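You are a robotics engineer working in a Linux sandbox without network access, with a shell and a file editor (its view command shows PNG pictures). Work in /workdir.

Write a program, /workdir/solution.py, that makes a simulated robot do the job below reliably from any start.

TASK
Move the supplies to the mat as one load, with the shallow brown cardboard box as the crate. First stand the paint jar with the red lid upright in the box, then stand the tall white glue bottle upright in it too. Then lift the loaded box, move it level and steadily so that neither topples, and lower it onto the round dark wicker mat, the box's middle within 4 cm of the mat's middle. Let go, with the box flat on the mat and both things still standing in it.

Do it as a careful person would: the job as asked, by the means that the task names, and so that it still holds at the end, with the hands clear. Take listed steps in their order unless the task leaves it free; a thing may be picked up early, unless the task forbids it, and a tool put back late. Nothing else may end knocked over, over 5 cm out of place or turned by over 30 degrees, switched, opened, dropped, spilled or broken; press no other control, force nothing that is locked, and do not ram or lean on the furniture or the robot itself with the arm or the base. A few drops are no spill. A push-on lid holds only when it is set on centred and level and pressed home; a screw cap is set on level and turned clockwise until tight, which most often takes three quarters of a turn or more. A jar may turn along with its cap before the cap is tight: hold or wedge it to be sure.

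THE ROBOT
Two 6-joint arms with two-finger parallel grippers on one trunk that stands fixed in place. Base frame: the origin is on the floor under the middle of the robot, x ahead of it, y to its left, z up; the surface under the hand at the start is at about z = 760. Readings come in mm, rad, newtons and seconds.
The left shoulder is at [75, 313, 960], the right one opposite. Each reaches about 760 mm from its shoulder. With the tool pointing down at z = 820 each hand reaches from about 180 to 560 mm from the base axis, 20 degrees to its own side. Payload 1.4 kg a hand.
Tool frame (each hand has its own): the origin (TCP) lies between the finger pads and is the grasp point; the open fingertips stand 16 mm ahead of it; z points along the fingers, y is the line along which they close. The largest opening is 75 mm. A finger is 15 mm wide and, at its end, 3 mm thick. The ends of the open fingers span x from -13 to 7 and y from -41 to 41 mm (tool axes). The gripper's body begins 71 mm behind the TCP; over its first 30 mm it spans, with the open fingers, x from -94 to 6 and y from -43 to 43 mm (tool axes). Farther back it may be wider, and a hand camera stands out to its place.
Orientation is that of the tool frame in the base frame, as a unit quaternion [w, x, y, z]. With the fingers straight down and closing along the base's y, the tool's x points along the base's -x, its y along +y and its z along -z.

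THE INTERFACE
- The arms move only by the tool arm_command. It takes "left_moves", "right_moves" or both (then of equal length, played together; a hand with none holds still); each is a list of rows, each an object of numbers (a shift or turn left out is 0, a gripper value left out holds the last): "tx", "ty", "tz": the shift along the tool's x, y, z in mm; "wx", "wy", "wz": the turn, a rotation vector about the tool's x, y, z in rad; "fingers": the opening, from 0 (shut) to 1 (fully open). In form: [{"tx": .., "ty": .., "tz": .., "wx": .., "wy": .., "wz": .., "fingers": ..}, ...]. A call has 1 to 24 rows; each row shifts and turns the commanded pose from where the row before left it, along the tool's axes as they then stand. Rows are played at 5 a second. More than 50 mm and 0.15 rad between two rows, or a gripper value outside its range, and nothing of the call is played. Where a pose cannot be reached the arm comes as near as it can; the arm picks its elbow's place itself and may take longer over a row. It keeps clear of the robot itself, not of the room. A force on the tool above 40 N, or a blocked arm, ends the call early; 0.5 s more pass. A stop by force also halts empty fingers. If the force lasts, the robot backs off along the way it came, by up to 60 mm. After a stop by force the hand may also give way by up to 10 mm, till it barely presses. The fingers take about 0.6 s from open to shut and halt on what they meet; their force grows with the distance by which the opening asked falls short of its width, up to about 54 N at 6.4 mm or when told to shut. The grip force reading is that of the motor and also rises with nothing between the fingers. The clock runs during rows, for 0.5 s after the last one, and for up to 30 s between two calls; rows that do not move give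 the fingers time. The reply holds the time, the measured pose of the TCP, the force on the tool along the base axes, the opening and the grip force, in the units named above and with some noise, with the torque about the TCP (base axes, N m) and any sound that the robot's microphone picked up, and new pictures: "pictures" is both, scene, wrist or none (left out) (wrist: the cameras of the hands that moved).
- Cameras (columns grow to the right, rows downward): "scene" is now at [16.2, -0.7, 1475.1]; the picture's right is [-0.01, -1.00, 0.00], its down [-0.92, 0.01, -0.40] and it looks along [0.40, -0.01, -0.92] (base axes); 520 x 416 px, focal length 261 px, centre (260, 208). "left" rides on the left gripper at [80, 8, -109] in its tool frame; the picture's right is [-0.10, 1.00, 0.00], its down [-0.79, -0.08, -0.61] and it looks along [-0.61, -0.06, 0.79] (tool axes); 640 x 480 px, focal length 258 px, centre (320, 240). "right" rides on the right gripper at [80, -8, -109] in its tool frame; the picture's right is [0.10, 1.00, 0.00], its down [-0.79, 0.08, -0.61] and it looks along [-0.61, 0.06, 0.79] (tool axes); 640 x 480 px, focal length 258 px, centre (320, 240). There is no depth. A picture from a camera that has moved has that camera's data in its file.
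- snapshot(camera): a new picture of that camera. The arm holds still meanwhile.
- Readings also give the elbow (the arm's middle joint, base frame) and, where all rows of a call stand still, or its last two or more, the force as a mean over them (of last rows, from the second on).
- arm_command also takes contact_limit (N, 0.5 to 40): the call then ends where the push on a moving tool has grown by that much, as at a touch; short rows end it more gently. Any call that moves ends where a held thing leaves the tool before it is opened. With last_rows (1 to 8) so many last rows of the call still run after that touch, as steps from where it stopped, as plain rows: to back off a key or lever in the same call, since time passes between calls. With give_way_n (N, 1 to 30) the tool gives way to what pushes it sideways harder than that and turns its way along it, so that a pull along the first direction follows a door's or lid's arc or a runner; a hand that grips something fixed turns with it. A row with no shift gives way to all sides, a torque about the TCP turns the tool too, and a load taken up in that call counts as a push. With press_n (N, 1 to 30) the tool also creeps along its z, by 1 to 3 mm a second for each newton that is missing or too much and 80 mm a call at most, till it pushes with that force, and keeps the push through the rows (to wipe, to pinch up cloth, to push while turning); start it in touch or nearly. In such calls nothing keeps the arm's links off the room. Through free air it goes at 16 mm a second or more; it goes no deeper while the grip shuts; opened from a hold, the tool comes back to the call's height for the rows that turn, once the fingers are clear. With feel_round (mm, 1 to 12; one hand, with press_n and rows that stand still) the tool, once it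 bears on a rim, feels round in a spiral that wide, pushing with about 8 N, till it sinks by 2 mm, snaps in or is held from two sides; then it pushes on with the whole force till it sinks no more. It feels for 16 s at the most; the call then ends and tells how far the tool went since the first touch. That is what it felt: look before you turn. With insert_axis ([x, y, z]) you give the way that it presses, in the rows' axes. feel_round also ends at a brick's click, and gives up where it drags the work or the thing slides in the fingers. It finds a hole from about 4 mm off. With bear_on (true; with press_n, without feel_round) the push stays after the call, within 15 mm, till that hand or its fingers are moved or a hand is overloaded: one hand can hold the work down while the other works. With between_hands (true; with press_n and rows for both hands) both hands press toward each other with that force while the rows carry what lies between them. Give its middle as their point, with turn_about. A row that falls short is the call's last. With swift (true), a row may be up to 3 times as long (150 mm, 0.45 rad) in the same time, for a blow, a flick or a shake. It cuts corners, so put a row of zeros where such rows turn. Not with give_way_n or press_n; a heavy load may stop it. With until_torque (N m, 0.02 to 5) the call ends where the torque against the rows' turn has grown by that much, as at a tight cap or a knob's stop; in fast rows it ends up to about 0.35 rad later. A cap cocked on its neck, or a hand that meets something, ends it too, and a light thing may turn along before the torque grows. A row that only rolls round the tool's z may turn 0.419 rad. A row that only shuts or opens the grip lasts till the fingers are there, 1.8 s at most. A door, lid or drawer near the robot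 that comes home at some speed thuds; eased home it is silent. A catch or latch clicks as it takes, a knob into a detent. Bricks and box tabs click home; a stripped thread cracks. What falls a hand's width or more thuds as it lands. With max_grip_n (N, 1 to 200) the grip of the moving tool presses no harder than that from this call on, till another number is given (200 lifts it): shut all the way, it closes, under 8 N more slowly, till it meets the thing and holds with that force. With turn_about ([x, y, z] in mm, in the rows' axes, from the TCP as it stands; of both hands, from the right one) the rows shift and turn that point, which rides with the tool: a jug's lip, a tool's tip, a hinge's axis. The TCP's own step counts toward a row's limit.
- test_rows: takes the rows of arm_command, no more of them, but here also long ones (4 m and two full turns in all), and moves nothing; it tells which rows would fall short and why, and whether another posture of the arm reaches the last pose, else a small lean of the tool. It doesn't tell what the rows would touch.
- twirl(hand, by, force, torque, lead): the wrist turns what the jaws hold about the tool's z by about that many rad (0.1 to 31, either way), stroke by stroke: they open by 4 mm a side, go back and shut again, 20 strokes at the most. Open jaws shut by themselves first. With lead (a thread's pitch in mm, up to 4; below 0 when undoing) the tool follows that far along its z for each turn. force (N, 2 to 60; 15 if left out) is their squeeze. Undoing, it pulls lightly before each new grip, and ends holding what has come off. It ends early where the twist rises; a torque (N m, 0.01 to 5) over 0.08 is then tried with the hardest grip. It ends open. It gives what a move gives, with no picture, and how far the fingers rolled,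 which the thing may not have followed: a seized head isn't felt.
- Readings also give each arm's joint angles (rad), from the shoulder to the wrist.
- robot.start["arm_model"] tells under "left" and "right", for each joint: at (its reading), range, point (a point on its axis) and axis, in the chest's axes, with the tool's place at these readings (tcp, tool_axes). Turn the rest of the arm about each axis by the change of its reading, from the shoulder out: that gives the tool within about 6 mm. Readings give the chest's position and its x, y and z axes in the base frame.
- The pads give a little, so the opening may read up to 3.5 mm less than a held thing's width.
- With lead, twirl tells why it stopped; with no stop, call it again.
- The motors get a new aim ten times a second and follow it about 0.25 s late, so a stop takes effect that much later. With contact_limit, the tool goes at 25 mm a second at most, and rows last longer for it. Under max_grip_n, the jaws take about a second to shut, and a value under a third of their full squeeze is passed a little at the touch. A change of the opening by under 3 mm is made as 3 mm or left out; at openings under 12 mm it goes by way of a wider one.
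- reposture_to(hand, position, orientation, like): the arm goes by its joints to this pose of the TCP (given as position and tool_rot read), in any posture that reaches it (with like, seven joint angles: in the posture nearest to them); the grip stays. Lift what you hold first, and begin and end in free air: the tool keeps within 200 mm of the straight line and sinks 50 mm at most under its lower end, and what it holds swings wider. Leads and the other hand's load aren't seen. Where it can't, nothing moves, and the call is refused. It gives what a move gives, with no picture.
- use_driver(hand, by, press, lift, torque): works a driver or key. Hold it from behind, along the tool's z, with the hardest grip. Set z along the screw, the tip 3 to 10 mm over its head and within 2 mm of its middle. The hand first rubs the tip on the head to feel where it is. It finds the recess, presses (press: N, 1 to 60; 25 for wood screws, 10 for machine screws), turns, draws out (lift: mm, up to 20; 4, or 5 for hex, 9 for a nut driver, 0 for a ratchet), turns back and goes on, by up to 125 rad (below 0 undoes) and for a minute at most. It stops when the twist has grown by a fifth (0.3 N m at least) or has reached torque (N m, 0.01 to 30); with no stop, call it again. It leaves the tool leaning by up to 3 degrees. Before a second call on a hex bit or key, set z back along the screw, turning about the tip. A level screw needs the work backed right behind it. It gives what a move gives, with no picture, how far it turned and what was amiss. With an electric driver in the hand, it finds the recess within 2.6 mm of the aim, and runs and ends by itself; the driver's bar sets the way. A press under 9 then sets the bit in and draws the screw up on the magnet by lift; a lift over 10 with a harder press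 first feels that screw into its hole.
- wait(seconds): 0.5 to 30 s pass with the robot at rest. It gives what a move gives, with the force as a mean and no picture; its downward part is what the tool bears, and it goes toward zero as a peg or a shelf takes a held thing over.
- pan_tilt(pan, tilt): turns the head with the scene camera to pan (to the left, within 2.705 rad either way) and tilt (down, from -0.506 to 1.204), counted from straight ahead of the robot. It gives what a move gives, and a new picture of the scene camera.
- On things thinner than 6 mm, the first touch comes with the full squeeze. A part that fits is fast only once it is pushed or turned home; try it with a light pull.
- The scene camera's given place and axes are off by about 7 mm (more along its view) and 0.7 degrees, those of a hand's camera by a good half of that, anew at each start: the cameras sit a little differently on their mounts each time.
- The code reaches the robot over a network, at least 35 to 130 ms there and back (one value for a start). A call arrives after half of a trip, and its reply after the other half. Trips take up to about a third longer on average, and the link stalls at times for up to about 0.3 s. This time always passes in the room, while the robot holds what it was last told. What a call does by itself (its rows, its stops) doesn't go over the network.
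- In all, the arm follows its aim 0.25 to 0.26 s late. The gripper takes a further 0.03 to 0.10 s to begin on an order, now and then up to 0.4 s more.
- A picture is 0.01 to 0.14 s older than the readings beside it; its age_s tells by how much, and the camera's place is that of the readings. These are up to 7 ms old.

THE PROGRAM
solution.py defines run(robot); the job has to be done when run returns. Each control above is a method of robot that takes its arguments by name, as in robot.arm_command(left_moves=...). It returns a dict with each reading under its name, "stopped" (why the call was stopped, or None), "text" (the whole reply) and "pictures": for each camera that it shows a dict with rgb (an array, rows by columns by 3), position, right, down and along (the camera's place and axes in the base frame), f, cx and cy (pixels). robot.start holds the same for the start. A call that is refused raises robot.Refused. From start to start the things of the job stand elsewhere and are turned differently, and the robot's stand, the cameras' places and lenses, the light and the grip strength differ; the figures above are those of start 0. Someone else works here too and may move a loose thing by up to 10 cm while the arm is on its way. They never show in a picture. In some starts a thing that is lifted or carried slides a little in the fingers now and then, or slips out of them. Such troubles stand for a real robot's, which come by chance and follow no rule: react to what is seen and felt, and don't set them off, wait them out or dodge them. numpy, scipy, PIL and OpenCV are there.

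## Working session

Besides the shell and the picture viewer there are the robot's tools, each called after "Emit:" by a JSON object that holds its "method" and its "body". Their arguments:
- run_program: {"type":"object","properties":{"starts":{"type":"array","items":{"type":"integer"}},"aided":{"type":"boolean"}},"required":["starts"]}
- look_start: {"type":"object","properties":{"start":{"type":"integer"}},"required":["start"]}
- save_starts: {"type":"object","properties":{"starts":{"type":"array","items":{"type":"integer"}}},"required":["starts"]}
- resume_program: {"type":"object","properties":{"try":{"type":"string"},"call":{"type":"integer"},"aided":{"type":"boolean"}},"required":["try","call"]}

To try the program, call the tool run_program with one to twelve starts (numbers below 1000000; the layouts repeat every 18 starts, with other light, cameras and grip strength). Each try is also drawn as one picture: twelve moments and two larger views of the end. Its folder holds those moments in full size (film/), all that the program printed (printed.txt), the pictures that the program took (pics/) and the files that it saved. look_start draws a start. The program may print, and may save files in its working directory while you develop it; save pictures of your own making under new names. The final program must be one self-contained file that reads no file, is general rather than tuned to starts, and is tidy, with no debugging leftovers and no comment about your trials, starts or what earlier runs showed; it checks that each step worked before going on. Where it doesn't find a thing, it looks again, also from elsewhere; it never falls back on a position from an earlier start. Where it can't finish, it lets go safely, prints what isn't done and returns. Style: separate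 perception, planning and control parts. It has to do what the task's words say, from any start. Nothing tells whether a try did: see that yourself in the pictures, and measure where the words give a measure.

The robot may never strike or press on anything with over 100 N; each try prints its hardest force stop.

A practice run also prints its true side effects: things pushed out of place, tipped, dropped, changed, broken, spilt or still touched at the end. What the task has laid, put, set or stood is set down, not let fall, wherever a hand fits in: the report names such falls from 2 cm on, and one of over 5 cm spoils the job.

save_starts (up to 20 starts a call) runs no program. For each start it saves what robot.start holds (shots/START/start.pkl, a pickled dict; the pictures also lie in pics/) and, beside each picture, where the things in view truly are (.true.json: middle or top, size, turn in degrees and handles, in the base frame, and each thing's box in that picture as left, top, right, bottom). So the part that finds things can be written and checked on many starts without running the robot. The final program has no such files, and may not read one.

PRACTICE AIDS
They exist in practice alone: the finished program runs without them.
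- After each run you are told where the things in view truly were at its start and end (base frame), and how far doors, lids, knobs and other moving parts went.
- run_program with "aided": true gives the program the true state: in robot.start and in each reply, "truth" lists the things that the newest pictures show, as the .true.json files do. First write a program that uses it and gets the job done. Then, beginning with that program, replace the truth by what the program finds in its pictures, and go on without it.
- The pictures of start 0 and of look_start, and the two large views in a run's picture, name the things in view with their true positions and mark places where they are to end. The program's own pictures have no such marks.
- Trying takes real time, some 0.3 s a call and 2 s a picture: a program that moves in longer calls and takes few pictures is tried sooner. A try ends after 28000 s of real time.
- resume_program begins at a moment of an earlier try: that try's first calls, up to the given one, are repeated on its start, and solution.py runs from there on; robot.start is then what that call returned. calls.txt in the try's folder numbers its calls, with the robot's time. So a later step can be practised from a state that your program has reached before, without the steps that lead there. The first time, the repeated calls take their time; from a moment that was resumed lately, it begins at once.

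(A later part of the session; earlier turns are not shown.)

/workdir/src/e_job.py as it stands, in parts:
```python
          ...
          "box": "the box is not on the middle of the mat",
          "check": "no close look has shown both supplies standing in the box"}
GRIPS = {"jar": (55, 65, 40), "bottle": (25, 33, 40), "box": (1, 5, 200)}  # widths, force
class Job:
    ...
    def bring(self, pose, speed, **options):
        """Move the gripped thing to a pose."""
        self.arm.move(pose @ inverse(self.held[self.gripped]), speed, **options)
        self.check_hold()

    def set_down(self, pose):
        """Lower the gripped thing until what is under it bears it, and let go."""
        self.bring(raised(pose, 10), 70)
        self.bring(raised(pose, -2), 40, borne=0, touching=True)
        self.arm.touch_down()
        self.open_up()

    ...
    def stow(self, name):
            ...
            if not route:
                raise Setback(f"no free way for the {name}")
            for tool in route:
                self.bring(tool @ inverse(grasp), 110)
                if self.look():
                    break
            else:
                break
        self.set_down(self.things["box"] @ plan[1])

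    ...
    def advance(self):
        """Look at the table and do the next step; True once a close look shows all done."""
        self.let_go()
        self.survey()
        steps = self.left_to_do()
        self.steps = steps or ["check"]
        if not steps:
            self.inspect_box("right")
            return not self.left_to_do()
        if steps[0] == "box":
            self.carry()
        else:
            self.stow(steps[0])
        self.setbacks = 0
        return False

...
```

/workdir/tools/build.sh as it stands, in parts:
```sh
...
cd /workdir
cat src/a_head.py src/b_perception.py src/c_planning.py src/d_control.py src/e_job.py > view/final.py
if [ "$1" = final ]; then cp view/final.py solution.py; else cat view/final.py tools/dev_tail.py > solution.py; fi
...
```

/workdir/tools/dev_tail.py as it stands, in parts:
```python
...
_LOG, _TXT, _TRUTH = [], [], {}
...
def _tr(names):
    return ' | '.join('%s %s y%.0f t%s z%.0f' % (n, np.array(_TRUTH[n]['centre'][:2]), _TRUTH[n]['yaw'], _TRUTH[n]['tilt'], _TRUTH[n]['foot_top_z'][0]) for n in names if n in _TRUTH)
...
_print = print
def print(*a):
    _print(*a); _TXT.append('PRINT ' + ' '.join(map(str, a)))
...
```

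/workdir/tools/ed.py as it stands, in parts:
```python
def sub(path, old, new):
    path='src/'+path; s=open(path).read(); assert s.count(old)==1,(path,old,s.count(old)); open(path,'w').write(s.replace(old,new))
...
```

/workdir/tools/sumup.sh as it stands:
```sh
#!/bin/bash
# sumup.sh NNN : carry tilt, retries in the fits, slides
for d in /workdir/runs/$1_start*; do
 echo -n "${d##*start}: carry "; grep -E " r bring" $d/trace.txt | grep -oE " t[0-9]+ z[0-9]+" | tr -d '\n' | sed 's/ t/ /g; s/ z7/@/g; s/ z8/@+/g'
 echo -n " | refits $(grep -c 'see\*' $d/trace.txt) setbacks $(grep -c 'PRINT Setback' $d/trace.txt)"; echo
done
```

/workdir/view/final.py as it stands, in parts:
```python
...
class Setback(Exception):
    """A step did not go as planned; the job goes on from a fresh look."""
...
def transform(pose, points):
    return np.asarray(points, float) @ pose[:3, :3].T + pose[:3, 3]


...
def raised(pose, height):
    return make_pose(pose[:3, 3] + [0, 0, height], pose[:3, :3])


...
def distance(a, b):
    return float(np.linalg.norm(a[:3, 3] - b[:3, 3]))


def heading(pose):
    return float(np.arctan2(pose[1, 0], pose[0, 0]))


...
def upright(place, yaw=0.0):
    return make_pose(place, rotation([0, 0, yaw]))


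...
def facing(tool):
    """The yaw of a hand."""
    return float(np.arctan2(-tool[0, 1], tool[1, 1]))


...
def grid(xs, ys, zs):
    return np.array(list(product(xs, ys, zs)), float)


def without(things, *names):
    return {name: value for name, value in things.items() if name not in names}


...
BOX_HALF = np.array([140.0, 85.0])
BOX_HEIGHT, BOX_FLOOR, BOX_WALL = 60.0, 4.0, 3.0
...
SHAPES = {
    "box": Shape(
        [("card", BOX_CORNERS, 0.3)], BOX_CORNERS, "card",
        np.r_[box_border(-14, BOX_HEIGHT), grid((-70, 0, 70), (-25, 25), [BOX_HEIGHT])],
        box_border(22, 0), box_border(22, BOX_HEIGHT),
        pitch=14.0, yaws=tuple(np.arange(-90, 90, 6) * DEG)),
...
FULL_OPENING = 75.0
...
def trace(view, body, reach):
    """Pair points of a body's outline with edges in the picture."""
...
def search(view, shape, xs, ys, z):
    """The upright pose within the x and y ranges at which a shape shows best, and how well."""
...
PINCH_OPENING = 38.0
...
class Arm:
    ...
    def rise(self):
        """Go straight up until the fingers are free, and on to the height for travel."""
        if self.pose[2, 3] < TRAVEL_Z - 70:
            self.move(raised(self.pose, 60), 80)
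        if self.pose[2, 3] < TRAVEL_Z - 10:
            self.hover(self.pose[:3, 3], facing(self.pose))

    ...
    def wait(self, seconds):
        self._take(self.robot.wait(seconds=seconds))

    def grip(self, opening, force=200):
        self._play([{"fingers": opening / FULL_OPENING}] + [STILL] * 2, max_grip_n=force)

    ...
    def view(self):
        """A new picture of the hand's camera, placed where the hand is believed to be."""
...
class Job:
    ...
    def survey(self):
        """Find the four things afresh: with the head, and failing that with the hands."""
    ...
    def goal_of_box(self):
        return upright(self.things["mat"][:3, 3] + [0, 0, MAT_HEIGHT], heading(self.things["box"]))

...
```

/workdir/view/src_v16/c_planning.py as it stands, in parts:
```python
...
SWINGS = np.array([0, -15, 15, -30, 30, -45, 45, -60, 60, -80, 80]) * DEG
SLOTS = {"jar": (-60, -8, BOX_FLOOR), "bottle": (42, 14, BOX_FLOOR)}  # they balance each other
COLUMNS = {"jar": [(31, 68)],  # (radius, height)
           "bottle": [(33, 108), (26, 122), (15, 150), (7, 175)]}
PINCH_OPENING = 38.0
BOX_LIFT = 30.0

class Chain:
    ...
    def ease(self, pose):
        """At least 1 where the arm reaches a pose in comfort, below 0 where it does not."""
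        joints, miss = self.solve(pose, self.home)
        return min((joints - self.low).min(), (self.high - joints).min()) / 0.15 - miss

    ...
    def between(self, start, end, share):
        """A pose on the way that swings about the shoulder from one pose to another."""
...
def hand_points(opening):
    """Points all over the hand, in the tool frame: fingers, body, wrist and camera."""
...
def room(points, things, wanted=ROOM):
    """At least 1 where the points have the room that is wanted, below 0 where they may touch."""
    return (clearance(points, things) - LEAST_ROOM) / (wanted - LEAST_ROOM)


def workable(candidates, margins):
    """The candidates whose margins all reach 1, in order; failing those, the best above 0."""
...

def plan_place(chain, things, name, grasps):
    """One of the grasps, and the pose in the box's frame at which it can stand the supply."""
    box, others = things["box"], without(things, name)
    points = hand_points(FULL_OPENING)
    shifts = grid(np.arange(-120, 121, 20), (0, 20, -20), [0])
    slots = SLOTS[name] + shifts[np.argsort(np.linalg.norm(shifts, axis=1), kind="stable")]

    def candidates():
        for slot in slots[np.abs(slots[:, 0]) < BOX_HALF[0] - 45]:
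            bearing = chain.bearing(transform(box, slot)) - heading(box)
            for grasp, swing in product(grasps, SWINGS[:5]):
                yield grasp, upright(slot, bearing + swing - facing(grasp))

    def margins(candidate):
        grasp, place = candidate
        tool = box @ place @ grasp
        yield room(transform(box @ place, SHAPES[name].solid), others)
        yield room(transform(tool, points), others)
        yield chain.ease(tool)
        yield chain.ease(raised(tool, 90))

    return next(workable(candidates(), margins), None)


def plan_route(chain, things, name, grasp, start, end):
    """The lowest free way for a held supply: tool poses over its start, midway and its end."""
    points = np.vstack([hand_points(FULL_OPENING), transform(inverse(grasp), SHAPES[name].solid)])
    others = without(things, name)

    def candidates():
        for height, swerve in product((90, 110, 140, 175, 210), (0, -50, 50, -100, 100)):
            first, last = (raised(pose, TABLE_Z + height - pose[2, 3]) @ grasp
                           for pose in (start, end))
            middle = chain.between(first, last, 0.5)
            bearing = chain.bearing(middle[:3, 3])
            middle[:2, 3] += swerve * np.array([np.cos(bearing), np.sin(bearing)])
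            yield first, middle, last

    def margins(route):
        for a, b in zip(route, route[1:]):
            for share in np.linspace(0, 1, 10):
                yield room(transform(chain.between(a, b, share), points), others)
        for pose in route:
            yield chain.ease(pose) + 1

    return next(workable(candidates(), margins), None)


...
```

```bash
cd /workdir; cat tools/ed.py; cat tools/t_plan.py; python - <<'E'
import sys
sys.path.insert(0,'tools'); from ed import *
sub('c_planning.py','''SLOTS = {"jar": (-60, -8, BOX_FLOOR), "bottle": (42, 14, BOX_FLOOR)}  # they balance each other
''','''# Where each supply is let into the box, and how far it is then moved aside: the bottle goes
# into a corner across from the carrying hand, whose walls keep it up if the box should slip.
SLOTS = {"jar": (55, -10, BOX_FLOOR), "bottle": (-79, 24, BOX_FLOOR)}
TUCKS = {"jar": (0, 0, 0), "bottle": (-34, 34, 0)}
''')
sub('c_planning.py','BOX_LIFT = 30.0','BOX_LIFT = 55.0')
between('c_planning.py','def plan_place(','def plan_route(','''def plan_place(chain, things, name, grasps):
    """One of the grasps, and the poses in the box's frame at which the supply enters and ends."""
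    box, others = things["box"], without(things, name)
    points, solid = hand_points(FULL_OPENING), SHAPES[name].solid
    shifts = grid(np.arange(-160, 161, 20), (0, 20, -20), [0])
    slots = SLOTS[name] + shifts[np.argsort(np.linalg.norm(shifts, axis=1), kind="stable")]

    def candidates():
        for slot in slots[(np.abs(slots[:, :2]) < BOX_HALF - 50).all(1)]:
            bearing = chain.bearing(transform(box, slot)) - heading(box)
            for grasp, swing in product(grasps, SWINGS[:5]):
                yaw = bearing + swing - facing(grasp)
                yield grasp, upright(slot, yaw), upright(slot + TUCKS[name], yaw)

    def margins(candidate):
        grasp, entry, end = candidate
        yield room(transform(box @ entry, solid), others)
        yield room(transform(box @ end, solid), without(others, "box"))
        for tool in (box @ entry @ grasp, box @ end @ grasp):
            yield room(transform(tool, points), others)
            yield chain.ease(tool)
        yield chain.ease(raised(box @ entry @ grasp, 90))

    return next(workable(candidates(), margins), None)


''')
sub('e_job.py','''    def set_down(self, pose):
        """Lower the gripped thing until what is under it bears it, and let go."""
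        self.bring(raised(pose, 10), 70)
        self.bring(raised(pose, -2), 40, borne=0, touching=True)
''','''    def set_down(self, *poses):
        """Bring the gripped thing just over some poses, stand it at the last, and let go."""
        self.bring(raised(poses[0], 10), 70)
        if distance(poses[0], poses[-1]) > 1:
            self.bring(raised(poses[-1], 10), 35, touching=True)
        self.bring(raised(poses[-1], -2), 40, borne=0, touching=True)
''')
sub('e_job.py','''        self.set_down(self.things["box"] @ plan[1])''','''        self.set_down(*(self.things["box"] @ place for place in plan[1:]))''')
sub('e_job.py','''        self.steps = steps or ["check"]''','''        self.steps = steps + ["check"]''')
sub('e_job.py','"no close look has shown both supplies standing in the box"','"a last close look has not shown both supplies standing in the box"')
E
tools/build.sh
```

```text
def sub(path, old, new):
    path='src/'+path; s=open(path).read(); assert s.count(old)==1,(path,old,s.count(old)); open(path,'w').write(s.replace(old,new))
def between(path, first, after, new):
    """replace from the text first up to (not including) the text after; after=None: to the end"""
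    path='src/'+path; s=open(path).read(); assert s.count(first)==1,(first,s.count(first)); a=s.index(first)
    b=len(s) if after is None else s.index(after,a+1); open(path,'w').write(s[:a]+new+s[b:])
import pickle,time,sys
exec(open('view/final.py').read())
np.set_printoptions(precision=0,suppress=True,linewidth=180,sign=' ')
L=pickle.load(open('view/layouts.pkl','rb'))
def yt(T): return 'yaw %4.0f tilt %2.0f'%(np.arctan2(-T[0,1],T[1,1])/DEG, np.arccos(-T[2,2])/DEG)
for s in range(18):
    st=pickle.load(open(f'shots/{s}/start.pkl','rb')); l=Chain(st,'left'); r=Chain(st,'right')
    th={n:upright([x,y,760],((yaw+90)%180-90)*DEG*(n=='box')) for n,(x,y,yaw) in L[s].items()}
    out=f'{s:2d}'; t0=time.time()
    for n in SUPPLIES:
        g=plan_grasps(l,th,n,0); p=plan_place(l,th,n,g)
        if p is None: out+=' NONE'; continue
        ro=plan_route(l,th,n,p[0],th[n],th['box']@p[1])
        out+=f' | {n} {yt(th[n]@p[0])} cl {clearance(transform(th[n]@p[0],hand_points(75)),without(th,n)):.0f} -> {p[1][:2,3]} {yt(th["box"]@p[1]@p[0])[:8]} z {ro[0][2,3]-p[0][2,3]-760:.0f} sw {distance(ro[1],l.between(ro[0],ro[2],.5)):.0f}'
        th[n]=th['box']@p[1]
    goal=upright(th['mat'][:3,3]+[0,0,8],heading(th['box']))
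    p=plan_pinch(r,th,-1,goal)
    out+=f' | pinch {p[0,3]:.0f} {yt(p)[9:]} e {r.ease(th["box"]@p):.1f} {r.ease(goal@p):.1f} cl {clearance(transform(th["box"]@p,hand_points(38)),without(th,"box")):.0f}' if p is not None else 'NO PINCH'
    print(out,'%.1fs'%(time.time()-t0))
1231 view/final.py
```

```bash
cd /workdir; sed -i "s/th\[n\]=th\['box'\]@p\[1\]/th[n]=th['box']@p[2]/" tools/t_plan.py; python tools/t_plan.py | sed 's/yaw//g; s/tilt/t/g; s/  */ /g'
```

```text
 0 | jar -14 t 20 cl 45 -> [ 55. -10.] -36 z 90 sw 0 | bottle 9 t 20 cl 231 -> [-79. 24.] -41 z 90 sw 0 | pinch -37 t 25 e 6.8 6.3 cl 59 0.1s
 1 | jar 7 t 25 cl 28 -> [ 55. -10.] -27 z 90 sw 0 | bottle 2 t 20 cl 145 -> [-79. 24.] -32 z 90 sw 0 | pinch -37 t 25 e 6.2 7.5 cl 59 0.1s
 2 | jar -14 t 20 cl 29 -> [ 55. -10.] -30 z 90 sw 0 | bottle 12 t 20 cl 204 -> [-79. 24.] -36 z 90 sw 0 | pinch -37 t 25 e 6.8 6.6 cl 59 0.1s
 3 | jar -17 t 20 cl 29 -> [ 55. -10.] -33 z 90 sw 0 | bottle 18 t 20 cl 240 -> [-79. 24.] -41 z 90 sw 0 | pinch -37 t 25 e 7.1 5.0 cl 59 0.1s
 4 | jar -11 t 20 cl 75 -> [ 55. -10.] -35 z 90 sw 0 | bottle 8 t 20 cl 230 -> [-79. 24.] -41 z 90 sw 0 | pinch -37 t 25 e 7.4 6.8 cl 59 0.1s
 5 | jar -19 t 30 cl 48 -> [ 55. -10.] -32 z 90 sw 0 | bottle 0 t 20 cl 184 -> [-79. 24.] -37 z 90 sw 0 | pinch -37 t 25 e 6.9 7.3 cl 59 0.2s
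 6 | jar -28 t 20 cl 27 -> [ 55. -10.] -35 z 90 sw 100 | bottle -16 t 20 cl 83 -> [-79. 24.] -41 z 90 sw 0 | pinch -37 t 25 e 7.4 6.8 cl 59 0.2s
 7 | jar 25 t 25 cl 29 -> [ 55. -10.] -27 z 90 sw 0 | bottle 8 t 20 cl 190 -> [-79. 24.] -32 z 90 sw 0 | pinch -37 t 25 e 6.2 7.5 cl 59 0.2s
 8 | jar -68 t 20 cl 28 -> [ 55. -10.] -25 z 90 sw 0 | bottle 14 t 20 cl 190 -> [-79. 24.] -29 z 90 sw 0 | pinch -37 t 25 e 6.0 6.5 cl 59 0.2s
 9 | jar -70 t 20 cl 26 -> [ 55. -10.] -27 z 90 sw 0 | bottle 10 t 20 cl 168 -> [-79. 24.] -31 z 90 sw 0 | pinch -37 t 25 e 6.0 6.4 cl 59 0.2s
10 | jar 53 t 20 cl 26 -> [ 55. -10.] -25 z 90 sw 0 | bottle 20 t 20 cl 179 -> [-79. 24.] -29 z 90 sw 0 | pinch -37 t 25 e 5.9 6.5 cl 59 0.1s
11 | jar 1 t 20 cl 42 -> [ 55. -10.] -27 z 90 sw 0 | bottle 28 t 20 cl 197 -> [-79. 24.] -33 z 90 sw 0 | pinch -37 t 25 e 6.0 5.0 cl 59 0.1s
12 | jar 9 t 20 cl 30 -> [ 55. -10.] -22 z 90 sw 0 | bottle 21 t 20 cl 235 -> [-79. 24.] -25 z 90 sw 0 | pinch -37 t 25 e 5.4 7.5 cl 59 0.1s
13 | jar -18 t 30 cl 26 -> [ 55. -10.] -32 z 90 sw 0 | bottle -1 t 25 cl 176 -> [-79. 24.] -37 z 90 sw 0 | pinch -37 t 25 e 6.9 7.3 cl 59 0.3s
14 | jar -12 t 20 cl 33 -> [ 55. -10.] -30 z 90 sw 0 | bottle 15 t 20 cl 242 -> [-79. 24.] -36 z 90 sw 0 | pinch -37 t 25 e 6.8 6.6 cl 59 0.1s
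15 | jar -27 t 20 cl 41 -> [ 55. -10.] -38 z 90 sw 0 | bottle -9 t 20 cl 132 -> [-79. 24.] -47 z 90 sw 0 | pinch -37 t 25 e 6.2 5.3 cl 59 0.1s
16 | jar 43 t 20 cl 30 -> [ 55. -10.] -25 z 90 sw 0 | bottle 12 t 20 cl 163 -> [-79. 24.] -29 z 90 sw 0 | pinch -37 t 25 e 6.0 6.5 cl 59 0.1s
17 | jar -8 t 20 cl 51 -> [ 55. -10.] -30 z 90 sw 0 | bottle 14 t 20 cl 210 -> [-79. 24.] -36 z 90 sw 0 | pinch -37 t 25 e 6.8 6.6 cl 59 0.1s
```

Emit:
{"method": "run_program", "body": {"starts": [1011,1000,1007,1009,1015,1019], "aided": true}}

```text
start 1011: the program ran to its end; ended at 199 s after 109 calls; force stops 0; side effects: none; picture: runs/021_start1011/film.png
truly, at the start (base frame, mm): barn red paint jar middle [339.0, 217.0, 794.0], turned 11.0 degrees; gift box top [390.0, 60.0, 764.0], turned 0.0 degrees; glue bottle middle [411.0, 412.0, 847.0], turned -71.0 degrees; gift box middle [390.0, 60.0, 790.0], turned 0.0 degrees; wicker mat middle [440.0, -250.0, 764.0], turned -90.0 degrees; blank plaque middle [585.0, 180.0, 766.0], turned -86.0 degrees; rough plaque middle [580.0, 380.0, 766.0], turned -95.0 degrees; wood offcut middle [595.0, 43.0, 764.0], turned -50.0 degrees
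truly, at the end (base frame, mm): barn red paint jar middle [487.0, -257.0, 806.0], turned -7.0 degrees; gift box top [436.0, -248.0, 772.0], turned 0.0 degrees; glue bottle middle [326.0, -198.0, 859.0], turned -122.0 degrees; gift box middle [436.0, -248.0, 798.0], turned 0.0 degrees; wicker mat middle [440.0, -250.0, 764.0], turned -90.0 degrees
truly, parts that move: loaded glue stick slides from 0 (shut) to 126 (open) mm: 0 at the start, 0 to 0 on the way, 0 at the end; glue gun trigger turns from 0 (shut) to 17 (open) degrees: -0 at the start, -0 to -0 on the way, -0 at the end
Done: the box is on the mat, and the jar and the bottle stand in it.

start 1000: the program ran to its end; ended at 248 s after 135 calls; force stops 0; side effects: none; picture: runs/021_start1000/film.png
truly, at the start (base frame, mm): barn red paint jar middle [373.0, 259.0, 794.0], turned 44.0 degrees; gift box top [440.0, 110.0, 764.0], turned 0.0 degrees; glue bottle middle [325.0, 395.0, 847.0], turned -170.0 degrees; gift box middle [440.0, 110.0, 790.0], turned 0.0 degrees; wicker mat middle [490.0, -200.0, 764.0], turned -90.0 degrees; blank plaque middle [635.0, 230.0, 766.0], turned -86.0 degrees; wood offcut middle [645.0, 93.0, 764.0], turned -50.0 degrees; rough plaque middle [630.0, 430.0, 766.0], turned -95.0 degrees
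truly, at the end (base frame, mm): barn red paint jar middle [538.0, -210.0, 806.0], turned 39.0 degrees; gift box top [486.0, -204.0, 772.0], turned -1.0 degrees; glue bottle middle [384.0, -150.0, 859.0], turned 141.0 degrees; gift box middle [486.0, -204.0, 798.0], turned -1.0 degrees; wicker mat middle [490.0, -200.0, 764.0], turned -90.0 degrees
truly, parts that move: loaded glue stick slides from 0 (shut) to 126 (open) mm: 0 at the start, 0 to 0 on the way, 0 at the end; glue gun trigger turns from 0 (shut) to 17 (open) degrees: -0 at the start, -0 to -0 on the way, -0 at the end
Setback: the box has slid down to the fingertips
Done: the box is on the mat, and the jar and the bottle stand in it.

start 1007: the program ran to its end; ended at 189 s after 99 calls; force stops 0; side effects: none; picture: runs/021_start1007/film.png
truly, at the start (base frame, mm): barn red paint jar middle [476.0, 242.0, 794.0], turned -177.0 degrees; gift box top [440.0, 60.0, 764.0], turned 0.0 degrees; glue bottle middle [392.0, 380.0, 847.0], turned -41.0 degrees; gift box middle [440.0, 60.0, 790.0], turned 0.0 degrees; wicker mat middle [490.0, -250.0, 764.0], turned -90.0 degrees; blank plaque middle [635.0, 180.0, 766.0], turned -86.0 degrees; rough plaque middle [630.0, 380.0, 766.0], turned -95.0 degrees
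truly, at the end (base frame, mm): barn red paint jar middle [541.0, -260.0, 806.0], turned 158.0 degrees; gift box top [488.0, -250.0, 772.0], turned -1.0 degrees; glue bottle middle [379.0, -199.0, 859.0], turned -101.0 degrees; gift box middle [488.0, -250.0, 798.0], turned -1.0 degrees; wicker mat middle [490.0, -250.0, 764.0], turned -90.0 degrees
truly, parts that move: loaded glue stick slides from 0 (shut) to 126 (open) mm: 0 at the start, 0 to 0 on the way, 0 at the end; glue gun trigger turns from 0 (shut) to 17 (open) degrees: -0 at the start, -0 to -0 on the way, -0 at the end
Done: the box is on the mat, and the jar and the bottle stand in it.

start 1009: the program ran to its end; ended at 253 s after 134 calls; force stops 0; side effects: none; picture: runs/021_start1009/film.png
truly, at the start (base frame, mm): barn red paint jar middle [502.0, 238.0, 794.0], turned 70.0 degrees; gift box top [490.0, 60.0, 764.0], turned 0.0 degrees; glue bottle middle [375.0, 310.0, 847.0], turned -82.0 degrees; gift box middle [490.0, 60.0, 790.0], turned 0.0 degrees; wicker mat middle [540.0, -250.0, 764.0], turned -90.0 degrees; blank plaque middle [685.0, 180.0, 766.0], turned -86.0 degrees; rough plaque middle [680.0, 380.0, 766.0], turned -95.0 degrees
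truly, at the end (base frame, mm): barn red paint jar middle [590.0, -264.0, 806.0], turned 33.0 degrees; gift box top [539.0, -252.0, 772.0], turned -1.0 degrees; glue bottle middle [434.0, -200.0, 859.0], turned -144.0 degrees; gift box middle [539.0, -252.0, 798.0], turned -1.0 degrees; wicker mat middle [540.0, -250.0, 764.0], turned -90.0 degrees
truly, parts that move: loaded glue stick slides from 0 (shut) to 126 (open) mm: 0 at the start, 0 to 0 on the way, 0 at the end; glue gun trigger turns from 0 (shut) to 17 (open) degrees: -0 at the start, -0 to -0 on the way, -0 at the end
Setback: stopped in row 6 (left hand): the held thing left the tool
Done: the box is on the mat, and the jar and the bottle stand in it.

start 1015: the program ran to its end; ended at 196 s after 102 calls; force stops 0; side effects: none; picture: runs/021_start1015/film.png
truly, at the start (base frame, mm): barn red paint jar middle [536.0, 254.0, 794.0], turned -39.0 degrees; gift box top [490.0, 60.0, 764.0], turned 0.0 degrees; glue bottle middle [498.0, 359.0, 847.0], turned 20.0 degrees; gift box middle [490.0, 60.0, 790.0], turned 0.0 degrees; wicker mat middle [540.0, -250.0, 764.0], turned -90.0 degrees
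truly, at the end (base frame, mm): barn red paint jar middle [581.0, -262.0, 806.0], turned -93.0 degrees; gift box top [535.0, -253.0, 772.0], turned -1.0 degrees; glue bottle middle [432.0, -200.0, 859.0], turned -26.0 degrees; gift box middle [535.0, -253.0, 798.0], turned -1.0 degrees; wicker mat middle [540.0, -250.0, 764.0], turned -90.0 degrees
truly, parts that move: loaded glue stick slides from 0 (shut) to 126 (open) mm: 0 at the start, 0 to 0 on the way, 0 at the end; glue gun trigger turns from 0 (shut) to 17 (open) degrees: -0 at the start, -0 to -0 on the way, -0 at the end
Done: the box is on the mat, and the jar and the bottle stand in it.

start 1019: the program ran to its end; ended at 194 s after 103 calls; force stops 0; side effects: none; picture: runs/021_start1019/film.png
truly, at the start (base frame, mm): barn red paint jar middle [417.0, 308.0, 794.0], turned -33.0 degrees; gift box top [353.0, 133.0, 764.0], turned -1.0 degrees; glue bottle middle [320.0, 439.0, 847.0], turned -171.0 degrees; gift box middle [353.0, 133.0, 790.0], turned -1.0 degrees; wicker mat middle [440.0, -200.0, 764.0], turned -90.0 degrees; wood offcut middle [569.0, 41.0, 764.0], turned -105.0 degrees; wood offcut middle [595.0, 93.0, 764.0], turned -50.0 degrees; blank plaque middle [585.0, 230.0, 766.0], turned -86.0 degrees; rough plaque middle [580.0, 430.0, 766.0], turned -95.0 degrees
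truly, at the end (base frame, mm): barn red paint jar middle [487.0, -209.0, 806.0], turned -63.0 degrees; gift box top [437.0, -199.0, 772.0], turned -1.0 degrees; glue bottle middle [330.0, -147.0, 859.0], turned 126.0 degrees; gift box middle [437.0, -199.0, 798.0], turned -1.0 degrees; wicker mat middle [440.0, -200.0, 764.0], turned -90.0 degrees
truly, parts that move: loaded glue stick slides from 0 (shut) to 126 (open) mm: 0 at the start, 0 to 0 on the way, 0 at the end; glue gun trigger turns from 0 (shut) to 17 (open) degrees: -0 at the start, -0 to -0 on the way, -0 at the end
Done: the box is on the mat, and the jar and the bottle stand in it.
```

```bash
cd /workdir; tools/sumup.sh 021; cat > tools/t_tuck.py <<'E'
"""true gaps of the bottle to the walls, and the box's shift, when the bottle is let go"""
import sys,glob,re,numpy as np
for d in sorted(glob.glob(f'runs/{sys.argv[1]}_start*')):
    out=[]; prev=None
    for l in open(d+'/trace.txt'):
        if ' grip ' not in l or 'bottle [' not in l or 'box [' not in l: continue
        g=lambda n:[float(v) for v in re.search(n+r' \[\s*(\S+)\s+(\S+)\s*\] y(\S+) t(\S+)',l).groups()]
        b,x=g('bottle'),g('box'); a=np.radians((x[2]+90)%180-90); R=np.array([[np.cos(a),np.sin(a)],[-np.sin(a),np.cos(a)]])
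        p=R@(np.array(b[:2])-x[:2]); y=np.radians(b[2])-a
        if abs(p[1])<85:
            gap=(137+p[0]-np.hypot(33*np.cos(y),21*np.sin(y)),82-p[1]-np.hypot(33*np.sin(y),21*np.cos(y)))
            s='%s gap %.0f %.0f t%.0f'%(l.split()[2],*gap,b[3])
            if prev is not None and not out: s+=' (box moved %s %.0f)'%(np.array(x[:2])-prev[:2],x[2]-prev[2])
            if not out or out[-1]!=s: out.append(s)
        prev=x
    print(d.split('start')[1],' | '.join(out))
E
python tools/t_tuck.py 021; grep -v "bias\|see" runs/021_start1000/trace.txt | grep -B9 -A12 "PRINT Setback" | cut -c1-150
```

```text
1000: carry  0@60 4@82 3@60 3@97 1@+13 2@+14 1@+23 3@+07 1@+13 1@+20 1@84 0@68 | refits 1 setbacks 1
1007: carry  2@63 2@+03 1@+15 1@+16 0@+18 1@+21 1@+21 1@86 1@68 | refits 0 setbacks 0
1009: carry  3@64 3@99 1@+16 0@+16 0@+17 1@+16 1@+17 1@79 0@68 | refits 1 setbacks 1
1011: carry  2@60 3@+00 1@+15 0@+17 3@+11 1@+15 1@+16 1@81 0@68 | refits 1 setbacks 0
1015: carry  3@60 4@97 1@+18 1@+15 0@+18 1@+19 2@+15 5@+12 1@80 0@68 | refits 0 setbacks 0
1019: carry  2@60 3@+00 1@+17 0@+15 1@+14 1@+16 1@+21 1@+21 0@87 1@68 | refits 0 setbacks 0
1000 l gap 2 3 t0 (box moved [0. 0.] 0) | r gap 2 3 t0 | r gap 5 3 t0 | r gap 5 4 t0
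1007 l gap 6 0 t0 (box moved [0. 1.] 0) | r gap 6 0 t0 | r gap 6 -1 t0 | r gap 6 0 t0
1009 l gap 3 5 t0 (box moved [-1.  0.] 0) | r gap 3 5 t0 | r gap 2 6 t0
1011 l gap 1 3 t0 (box moved [0. 1.] -1) | r gap 1 3 t0 | r gap 2 2 t0
1015 l gap 2 8 t0 (box moved [-2.  0.] 0) | r gap 2 8 t0 | r gap 2 7 t0
1019 l gap 2 2 t0 (box moved [0. 0.] 0) | r gap 2 2 t0 | r gap 2 3 t0 | r gap 3 3 t0
 71 131.8 r reach_for to [404.  28. 796.] err [ 0.2 -0.1 -2.6] [-0.2  0.  -0.1] w 38.0/0 b0 
 73 134.0 r reach_for to [404.  28. 796.] err [-2.  -1.6 -4.1] [-0.2  0.5  0.2] w 38.0/0 b0 
 75 136.2 r grip (0, 200) w 2.3/53 jar [493. 100.] y39 t0 z764 | bottle [334. 162.] y141 t0 z764 | box [440. 109.] y0 t0 z760
          slide [ 1.7 -1.7  2.7] [-0.7 -0.7  0.2]
          held [-4.  3.  1.] lean [-0.8 -1.4]
 77 140.0 r bring     to [403.  27. 805.] err [6.5 8.9 5.8] [ 2.2 -1.3 -0.6] w 2.3/53 b1 box [444. 117.] y0 t0 z760
 78 142.1 r bring     to [403.  27. 850.] err [ 0.8 -0.4 -2.1] [-0.4  0.  -0.2] w 2.5/53 b1 box [439. 106.] y-1 t4 z782
          slide [ 9.4 -0.2 12.6] [ 2.1  0.6 -0.4]
          held [ -3.   6. -30.] lean [-0.8 -1.4]
PRINT Setback: the box has slid down to the fingertips
 81 147.7 r touch_down to [403.  27. 842.] err [ -6.2 -11.9  -8.9] [-3.   1.2  0.6] w 2.3/53 b0 box [432.  94.] y0 t7 z760
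 82 149.5 r touch_down to [403.  27. 827.] err [ 0.  -5.8 -4.3] [-2.  -0.4 -0. ] w 2.3/53 b0 box [440. 101.] y0 t5 z760
 83 150.8 r touch_down to [403.  27. 816.] err [ 1.4 -6.4  2.3] [-1.5 -0.5 -0.3] w 2.3/53 b0 box [441. 101.] y0 t3 z760
 84 152.2 r touch_down to [403.  27. 813.] err [ 0.4 -4.   3.8] [-1.2 -0.5 -0.5] w 2.3/52 b0 box [441. 103.] y0 t3 z760
 85 153.5 r touch_down to [403.  27. 811.] err [ 1.5 -3.6  4. ] [-0.6 -0.5 -0.4] w 2.5/53 b0 box [442. 104.] y0 t2 z760
 86 154.9 r touch_down to [403.  27. 809.] err [ 1.1 -2.6  5.2] [-0.5 -0.5 -0.4] w 2.5/53 b0 box [442. 104.] y0 t2 z760
 88 157.2 r grip (38.0,) w 38.4/0 jar [494.  98.] y40 t0 z764 | bottle [339. 156.] y141 t0 z764 | box [442. 103.] y0 t0 z760
 89 159.1 r rise      to [405.  24. 874.] err [-3.1 -3.9 -6.8] [-0.9  1.   0. ] w 38.4/0 b0 
 90 161.1 r hover     to [ 373.   -8. 1015.] err [ 0.  -1.4  1. ] [-0.3  0.1 -0.1] w 38.4/0 b0 
 91 166.5 r park      to [ 200. -580. 1015.] err [ 0.6 -0.8  2.5] [-0.6 -0.4  0. ] w 38.4/0 b0 
 93 169.8 r grip (75.0,) w 75.0/0 jar [494.  98.] y40 t0 z764 | bottle [339. 156.] y141 t0 z764 | box [442. 103.] y0 t0 z760
 95 176.7 r hover     to [ 244.   77. 1015.] err [-0.8 -0.7  4.6] [ 0.2 -0.  -0.2] w 75.0/0 b0 
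```

View /workdir/runs/021_start1000/film.png

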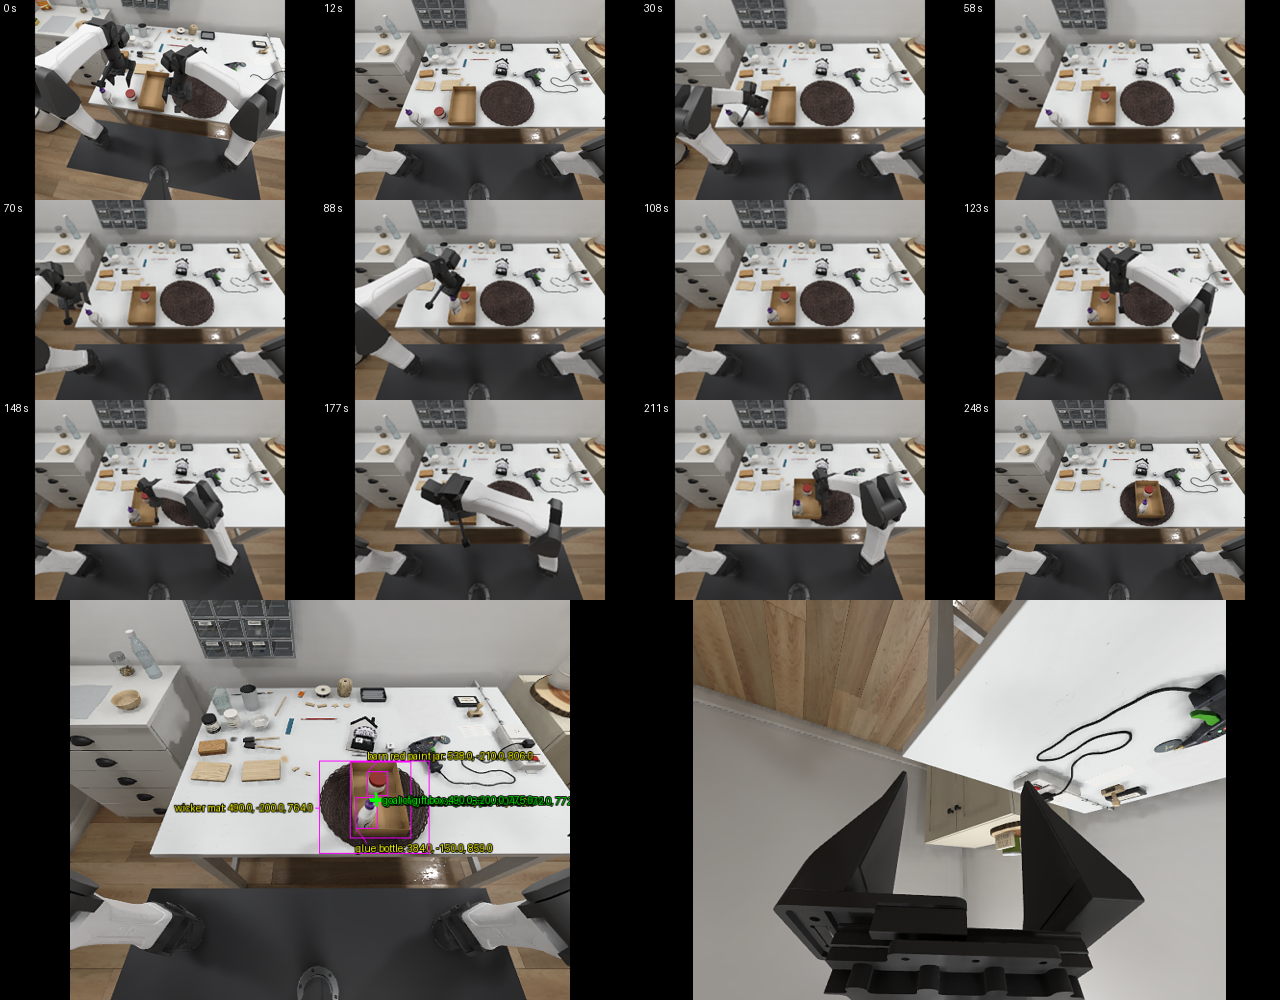

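```bash
cd /workdir; for s in 1015 1011 1019; do echo == $s; awk '/r grip \(0, 200\)/{p=1} p' runs/021_start$s/trace.txt | grep -v "bias\|see\|held" | sed '/grip (38/,$d' | cut -c1-140 | sed 's/  */ /g'; done
```

```text
== 1015
 73 140.0 r grip (0, 200) w 2.4/57 jar [535. 51.] y-91 t0 z764 | bottle [384. 110.] y-25 t0 z764 | box [488. 59.] y0 t0 z760
 slide [ 0.7 -1.4 1.9] [-1.3 0.2 0.1]
 75 143.8 r bring to [449. -35. 806.] err [1.3 1.3 0.4] [-0.2 -0.3 -0.3] w 2.4/57 b1 box [488. 60.] y0 t3 z760
 76 146.0 r bring to [449. -35. 851.] err [ 1.8 0. -5.2] [-0.4 0.1 -0.3] w 2.4/57 b1 box [488. 60.] y0 t4 z797
 slide [0.6 0.2 1. ] [ 1.3 -0.7 -0. ]
 78 148.2 r bring to [449. -35. 852.] err [1.9 4.2 5.7] [ 0.3 -0.9 -0.5] w 2.4/57 b1 box [487. 66.] y0 t1 z818
 slide [ 0.2 0.2 -1.1] [ 0.4 0.2 -0.2]
 80 150.4 r bring to [449. -35. 851.] err [ 0.2 -0.8 -0.1] [0. 0.1 0. ] w 2.4/58 b1 box [486. 58.] y0 t1 z815
 slide [0. 0. 0.1] [-0. 0. -0.]
 82 154.5 r bring to [ 462. -112. 851.] err [-0.1 -0.4 0.1] [0.3 0.1 0.2] w 2.4/58 b1 box [498. -17.] y0 t0 z818
 slide [ 1.1 -0.5 0.1] [-0.2 0.1 0.2]
 84 158.5 r bring to [ 475. -188. 851.] err [-1. -1.6 0.8] [0.5 0.1 0.2] w 2.4/57 b1 box [509. -93.] y0 t1 z819
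 slide [ 1.8 -0.3 -1.2] [-0.5 0.9 0.1]
 86 162.5 r bring to [ 489. -265. 851.] err [-0.5 -1.3 -0. ] [ 0.2 -0. 0.1] w 2.4/57 b1 box [ 523. -170.] y0 t2 z815
 slide [-0.8 -0. 1.3] [-0. -0.4 0.1]
 88 166.7 r bring to [ 500. -343. 852.] err [ 0.1 -0.4 4.9] [-0. -0.6 0.1] w 2.4/57 b1 box [ 536. -247.] y0 t5 z812
 slide [-0.5 0.2 0.4] [ 0.4 -3.4 -0.2]
 90 169.3 r bring to [ 500. -343. 815.] err [-0.3 -0.3 0.8] [0.3 0. 0.2] w 2.4/57 b1 box [ 535. -249.] y0 t1 z780
 91 172.3 r bring to [ 500. -343. 803.] err [-2.3 -1.7 -2. ] [-0.8 0.7 -0.4] w 2.4/57 b0 box [ 534. -253.] y-1 t0 z768
 92 173.7 r touch_down to [ 497. -345. 795.] err [ 0. -0.2 4.1] [-0.1 0.1 -0.2] w 2.4/57 b0 box [ 534. -253.] y-1 t0 z768
== 1011
 82 146.5 r grip (0, 200) w 2.2/53 jar [440. 53.] y-7 t0 z764 | bottle [280. 113.] y-122 t0 z764 | box [390. 62.] y-1 t0 z760
 slide [ 3.5 -0. 0.2] [-0.9 -0. 0.2]
 84 150.3 r bring to [361. -26. 807.] err [-0.3 2.2 -2. ] [0.4 0.2 0.1] w 2.2/53 b1 box [392. 62.] y-1 t2 z760
 85 152.7 r bring to [361. -26. 852.] err [-2. 0.3 -4.6] [-0.1 0.7 0.1] w 2.2/53 b1 box [390. 60.] y-1 t3 z800
 slide [-1. 0.3 0.3] [ 1.9 -0.3 0. ]
 87 154.8 r bring to [360. -26. 851.] err [-0. 2. 1.7] [ 0.1 -0.2 0.1] w 2.2/53 b1 box [390. 62.] y-1 t1 z815
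 slide [ 0.1 0. -0.2] [ 0.1 -0.1 0. ]
 89 159.1 r bring to [ 371. -103. 851.] err [ 0.7 -0.7 0.5] [ 0.3 -0.1 -0.3] w 2.2/53 b1 box [402. -20.] y-1 t0 z817
 slide [ 1. -0.4 -0. ] [-0.2 0.2 0.2]
 91 163.1 r bring to [ 383. -180. 852.] err [ 0.1 -0.1 0.9] [ 0.2 -0.2 0.1] w 2.2/53 b1 box [413. -95.] y-1 t3 z811
 slide [ 0.9 -0.3 0.3] [-0.5 -1.9 0.1]
 93 167.1 r bring to [ 395. -256. 852.] err [-1.2 -0.6 0.5] [ 0.1 -0.1 -0.3] w 2.2/53 b1 box [ 424. -171.] y-1 t1 z815
 slide [-0.7 0.1 1. ] [ 0.2 -0.8 0. ]
 95 171.0 r bring to [ 407. -333. 853.] err [-0.6 -0.9 1.7] [-0. -0.3 -0.2] w 2.2/53 b1 box [ 437. -247.] y-1 t1 z816
 slide [-0.7 0.1 -0.7] [ 0.2 0.1 -0. ]
 97 173.6 r bring to [ 407. -333. 815.] err [ 1.3 -0.7 1.9] [-0.3 -0. -0.1] w 2.2/53 b1 box [ 440. -248.] y-1 t1 z781
 98 176.6 r bring to [ 407. -333. 803.] err [-2. -2.5 -2.8] [-0.8 0.1 0.2] w 2.2/53 b0 box [ 436. -248.] y0 t0 z768
 99 177.9 r touch_down to [ 405. -335. 794.] err [0.3 0.1 4.4] [-0.1 -0. -0. ] w 2.2/53 b0 box [ 436. -248.] y0 t0 z768
== 1019
 73 135.4 r grip (0, 200) w 2.4/53 jar [402. 123.] y-63 t0 z764 | bottle [245. 185.] y126 t0 z764 | box [353. 133.] y-1 t0 z760
 slide [ 2.5 -1.7 0.1] [-0.3 0.3 -0.2]
 75 139.2 r bring to [310. 50. 805.] err [ 0.2 3.2 -1.9] [ 0.6 -0.2 -0. ] w 2.4/53 b1 box [355. 137.] y-1 t2 z760
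 76 141.6 r bring to [310. 50. 850.] err [ 1. 0.8 -5.5] [ 0.3 -0.2 -0.1] w 2.4/53 b1 box [355. 135.] y-2 t3 z800
 slide [-0.4 0.4 0.9] [ 2.5 -0.4 -0.2]
 78 143.8 r bring to [310. 50. 850.] err [1. 2.5 2.8] [ 0.2 -0. -0.2] w 2.4/54 b1 box [354. 138.] y0 t1 z817
 slide [ 1.3 0.2 -1.6] [ 0.4 -0.2 -0.1]
 80 147.5 r bring to [328. -17. 849.] err [-1.1 -0.3 -0.5] [-0.2 -0.1 -0.2] w 2.4/53 b1 box [369. 67.] y0 t0 z815
 slide [ 0.8 -0. -0.8] [ 0.2 -0.2 0. ]
 82 151.3 r bring to [345. -84. 849.] err [-0.7 -0.1 -0.2] [0.3 0. 0. ] w 2.4/53 b1 box [385. 3.] y0 t1 z814
 slide [ 0.5 -0.1 0.2] [-0.2 0.3 0. ]
 84 155.1 r bring to [ 362. -151. 849.] err [-1. 0.3 -0.6] [0.2 0. 0.3] w 2.4/53 b1 box [400. -62.] y0 t1 z816
 slide [ 0.8 -0.2 0.2] [-0.4 0.4 0.1]
 86 158.9 r bring to [ 379. -218. 850.] err [-1.3 0.3 1.3] [ 0.5 -0.2 0.4] w 2.4/54 b1 box [ 417. -127.] y0 t1 z821
 slide [ 0.5 -0.1 0.4] [-0.1 -0.1 0.1]
 88 162.7 r bring to [ 398. -285. 850.] err [-3.2 0.4 0.4] [0.3 0.2 0.3] w 2.4/53 b1 box [ 434. -192.] y0 t1 z821
 slide [-0.3 0. 0.2] [ 0.1 -0.2 0. ]
 90 165.0 r bring to [ 397. -285. 813.] err [1.3 0.9 1.9] [ 0.5 -0.1 0. ] w 2.4/53 b1 box [ 440. -194.] y-1 t0 z787
 91 168.0 r bring to [ 397. -285. 801.] err [-3.3 -2.9 -3.9] [-1.4 0.1 -0.3] w 2.4/53 b0 box [ 436. -199.] y-1 t1 z768
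 92 169.3 r touch_down to [ 394. -288. 791.] err [ 0.7 -1. 2. ] [-0.1 -0.2 -0.2] w 2.4/53 b0 box [ 437. -199.] y-1 t0 z768
 93 170.7 r touch_down to [ 394. -288. 787.] err [ 0.7 -0.5 5.6] [-0.1 -0.2 -0.1] w 2.4/53 b0 box [ 437. -199.] y-1 t0 z768
```

```bash
cd /workdir; tools/sumup.sh 015 | cut -c1-110; for n in 016 017 018 021; do echo -n "$n pitch slides: "; for d in runs/${n}_start*; do awk '/r grip \(0, 200\)/{p=1} /r grip \(38/{p=0} p' $d/trace.txt | grep "^ *slide \[" | sed 's/[][]/ /g' | awk '{if ($6>1.2||$6<-1.2) printf "%s ",$6}'; echo -n "| "; done; echo; done
```

```text
201: carry  1@61 2@76 1@87 1@88 1@88 1@90 0@81 0@68 | refits 2 setbacks 0
203: carry  2@60 2@75 1@88 1@89 1@93 1@90 1@78 0@68 | refits 0 setbacks 0
207: carry  1@60 1@78 1@85 1@87 0@68 1@68 1@78 0@88 1@95 1@81 0@68 | refits 1 setbacks 1
39: carry  2@61 2@78 1@90 1@91 0@91 0@92 0@94 0@81 0@68 | refits 1 setbacks 0
40: carry  2@60 2@78 1@89 0@90 1@90 2@90 1@79 0@68 | refits 0 setbacks 0
41: carry  1@60 2@76 1@88 1@87 5@81 1@88 1@88 1@79 0@68 | refits 0 setbacks 0
42: carry  2@61 2@77 1@90 1@89 1@89 1@91 2@90 1@77 0@68 | refits 0 setbacks 0
43: carry  2@60 2@75 1@87 1@89 1@88 2@92 1@76 0@68 | refits 0 setbacks 0
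44: carry  2@60 3@68 1@90 1@88 1@89 1@89 1@88 1@80 0@68 | refits 1 setbacks 2
45: carry  1@60 2@76 1@88 1@88 0@89 0@93 0@82 0@68 | refits 1 setbacks 0
46: carry  2@61 2@75 1@89 2@88 2@90 2@91 2@79 0@68 | refits 0 setbacks 0
47: carry  1@60 1@79 0@91 1@87 1@90 1@91 1@94 1@83 0@68 | refits 0 setbacks 0
016 pitch slides: | | | | | | | -3.1 | | | | | 
017 pitch slides: -2.4 | | | | | | | -3.4 | | | -2.9 | | 
018 pitch slides: | | | | | | | -2.7 | 3.2 | | | | 
021 pitch slides: -2.1 -2.5 | | | -1.9 | -3.4 | | 
```

```bash
cd /workdir; cat > tools/drop_tail.py <<'E'

_bring, _seize = Job.bring, Job.seize
_D = dict(n=0, drops=0)
def _seize2(self, *names):
    _D['n'] = 0; _seize(self, *names)
def _bring2(self, *a, **k):
    _bring(self, *a, **k)
    if self.gripped != 'box' or _D['drops'] >= 6: return
    _D['n'] += 1
    far = distance(self.things['box'], self.goal_of_box())
    if _D['n'] >= (3, 4, 4, 4, 4, 4)[_D['drops']] and not k:
        _D['drops'] += 1
        if _D['drops'] % 2: self.arm.grip(0, 2)
        else: self.arm.grip(12)
        self.arm.wait(1)
        self.arm.grip(PINCH_OPENING); self.arm.view()
        _TXT.append('DROP %d %s' % (_D['drops'], _tr(['jar', 'bottle', 'box'])))
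        self.held = {}; self.arm.command = self.arm.read; self.arm.borne = 0; self.arm.rise(); self.survey()
        t = _TRUTH
        _print('drop', _D['drops'], 'box y %.0f t%s bottle t%s' % (t['box']['centre'][1], t['box']['tilt'], t['bottle']['tilt']), end='; ')
        if t['bottle']['tilt'] > 12: raise SystemExit
        raise Setback('')
Job.bring, Job.seize = _bring2, _seize2
def print(*a): _TXT.append('PRINT ' + ' '.join(map(str, a)))
_run_plain = _run
def _run(robot):
    _D.update(n=0, drops=0)
    try: _run_plain(robot)
    except SystemExit: pass
E
cat view/final.py tools/dev_tail.py tools/drop_tail.py > solution.py
```

```text
(no output)
```

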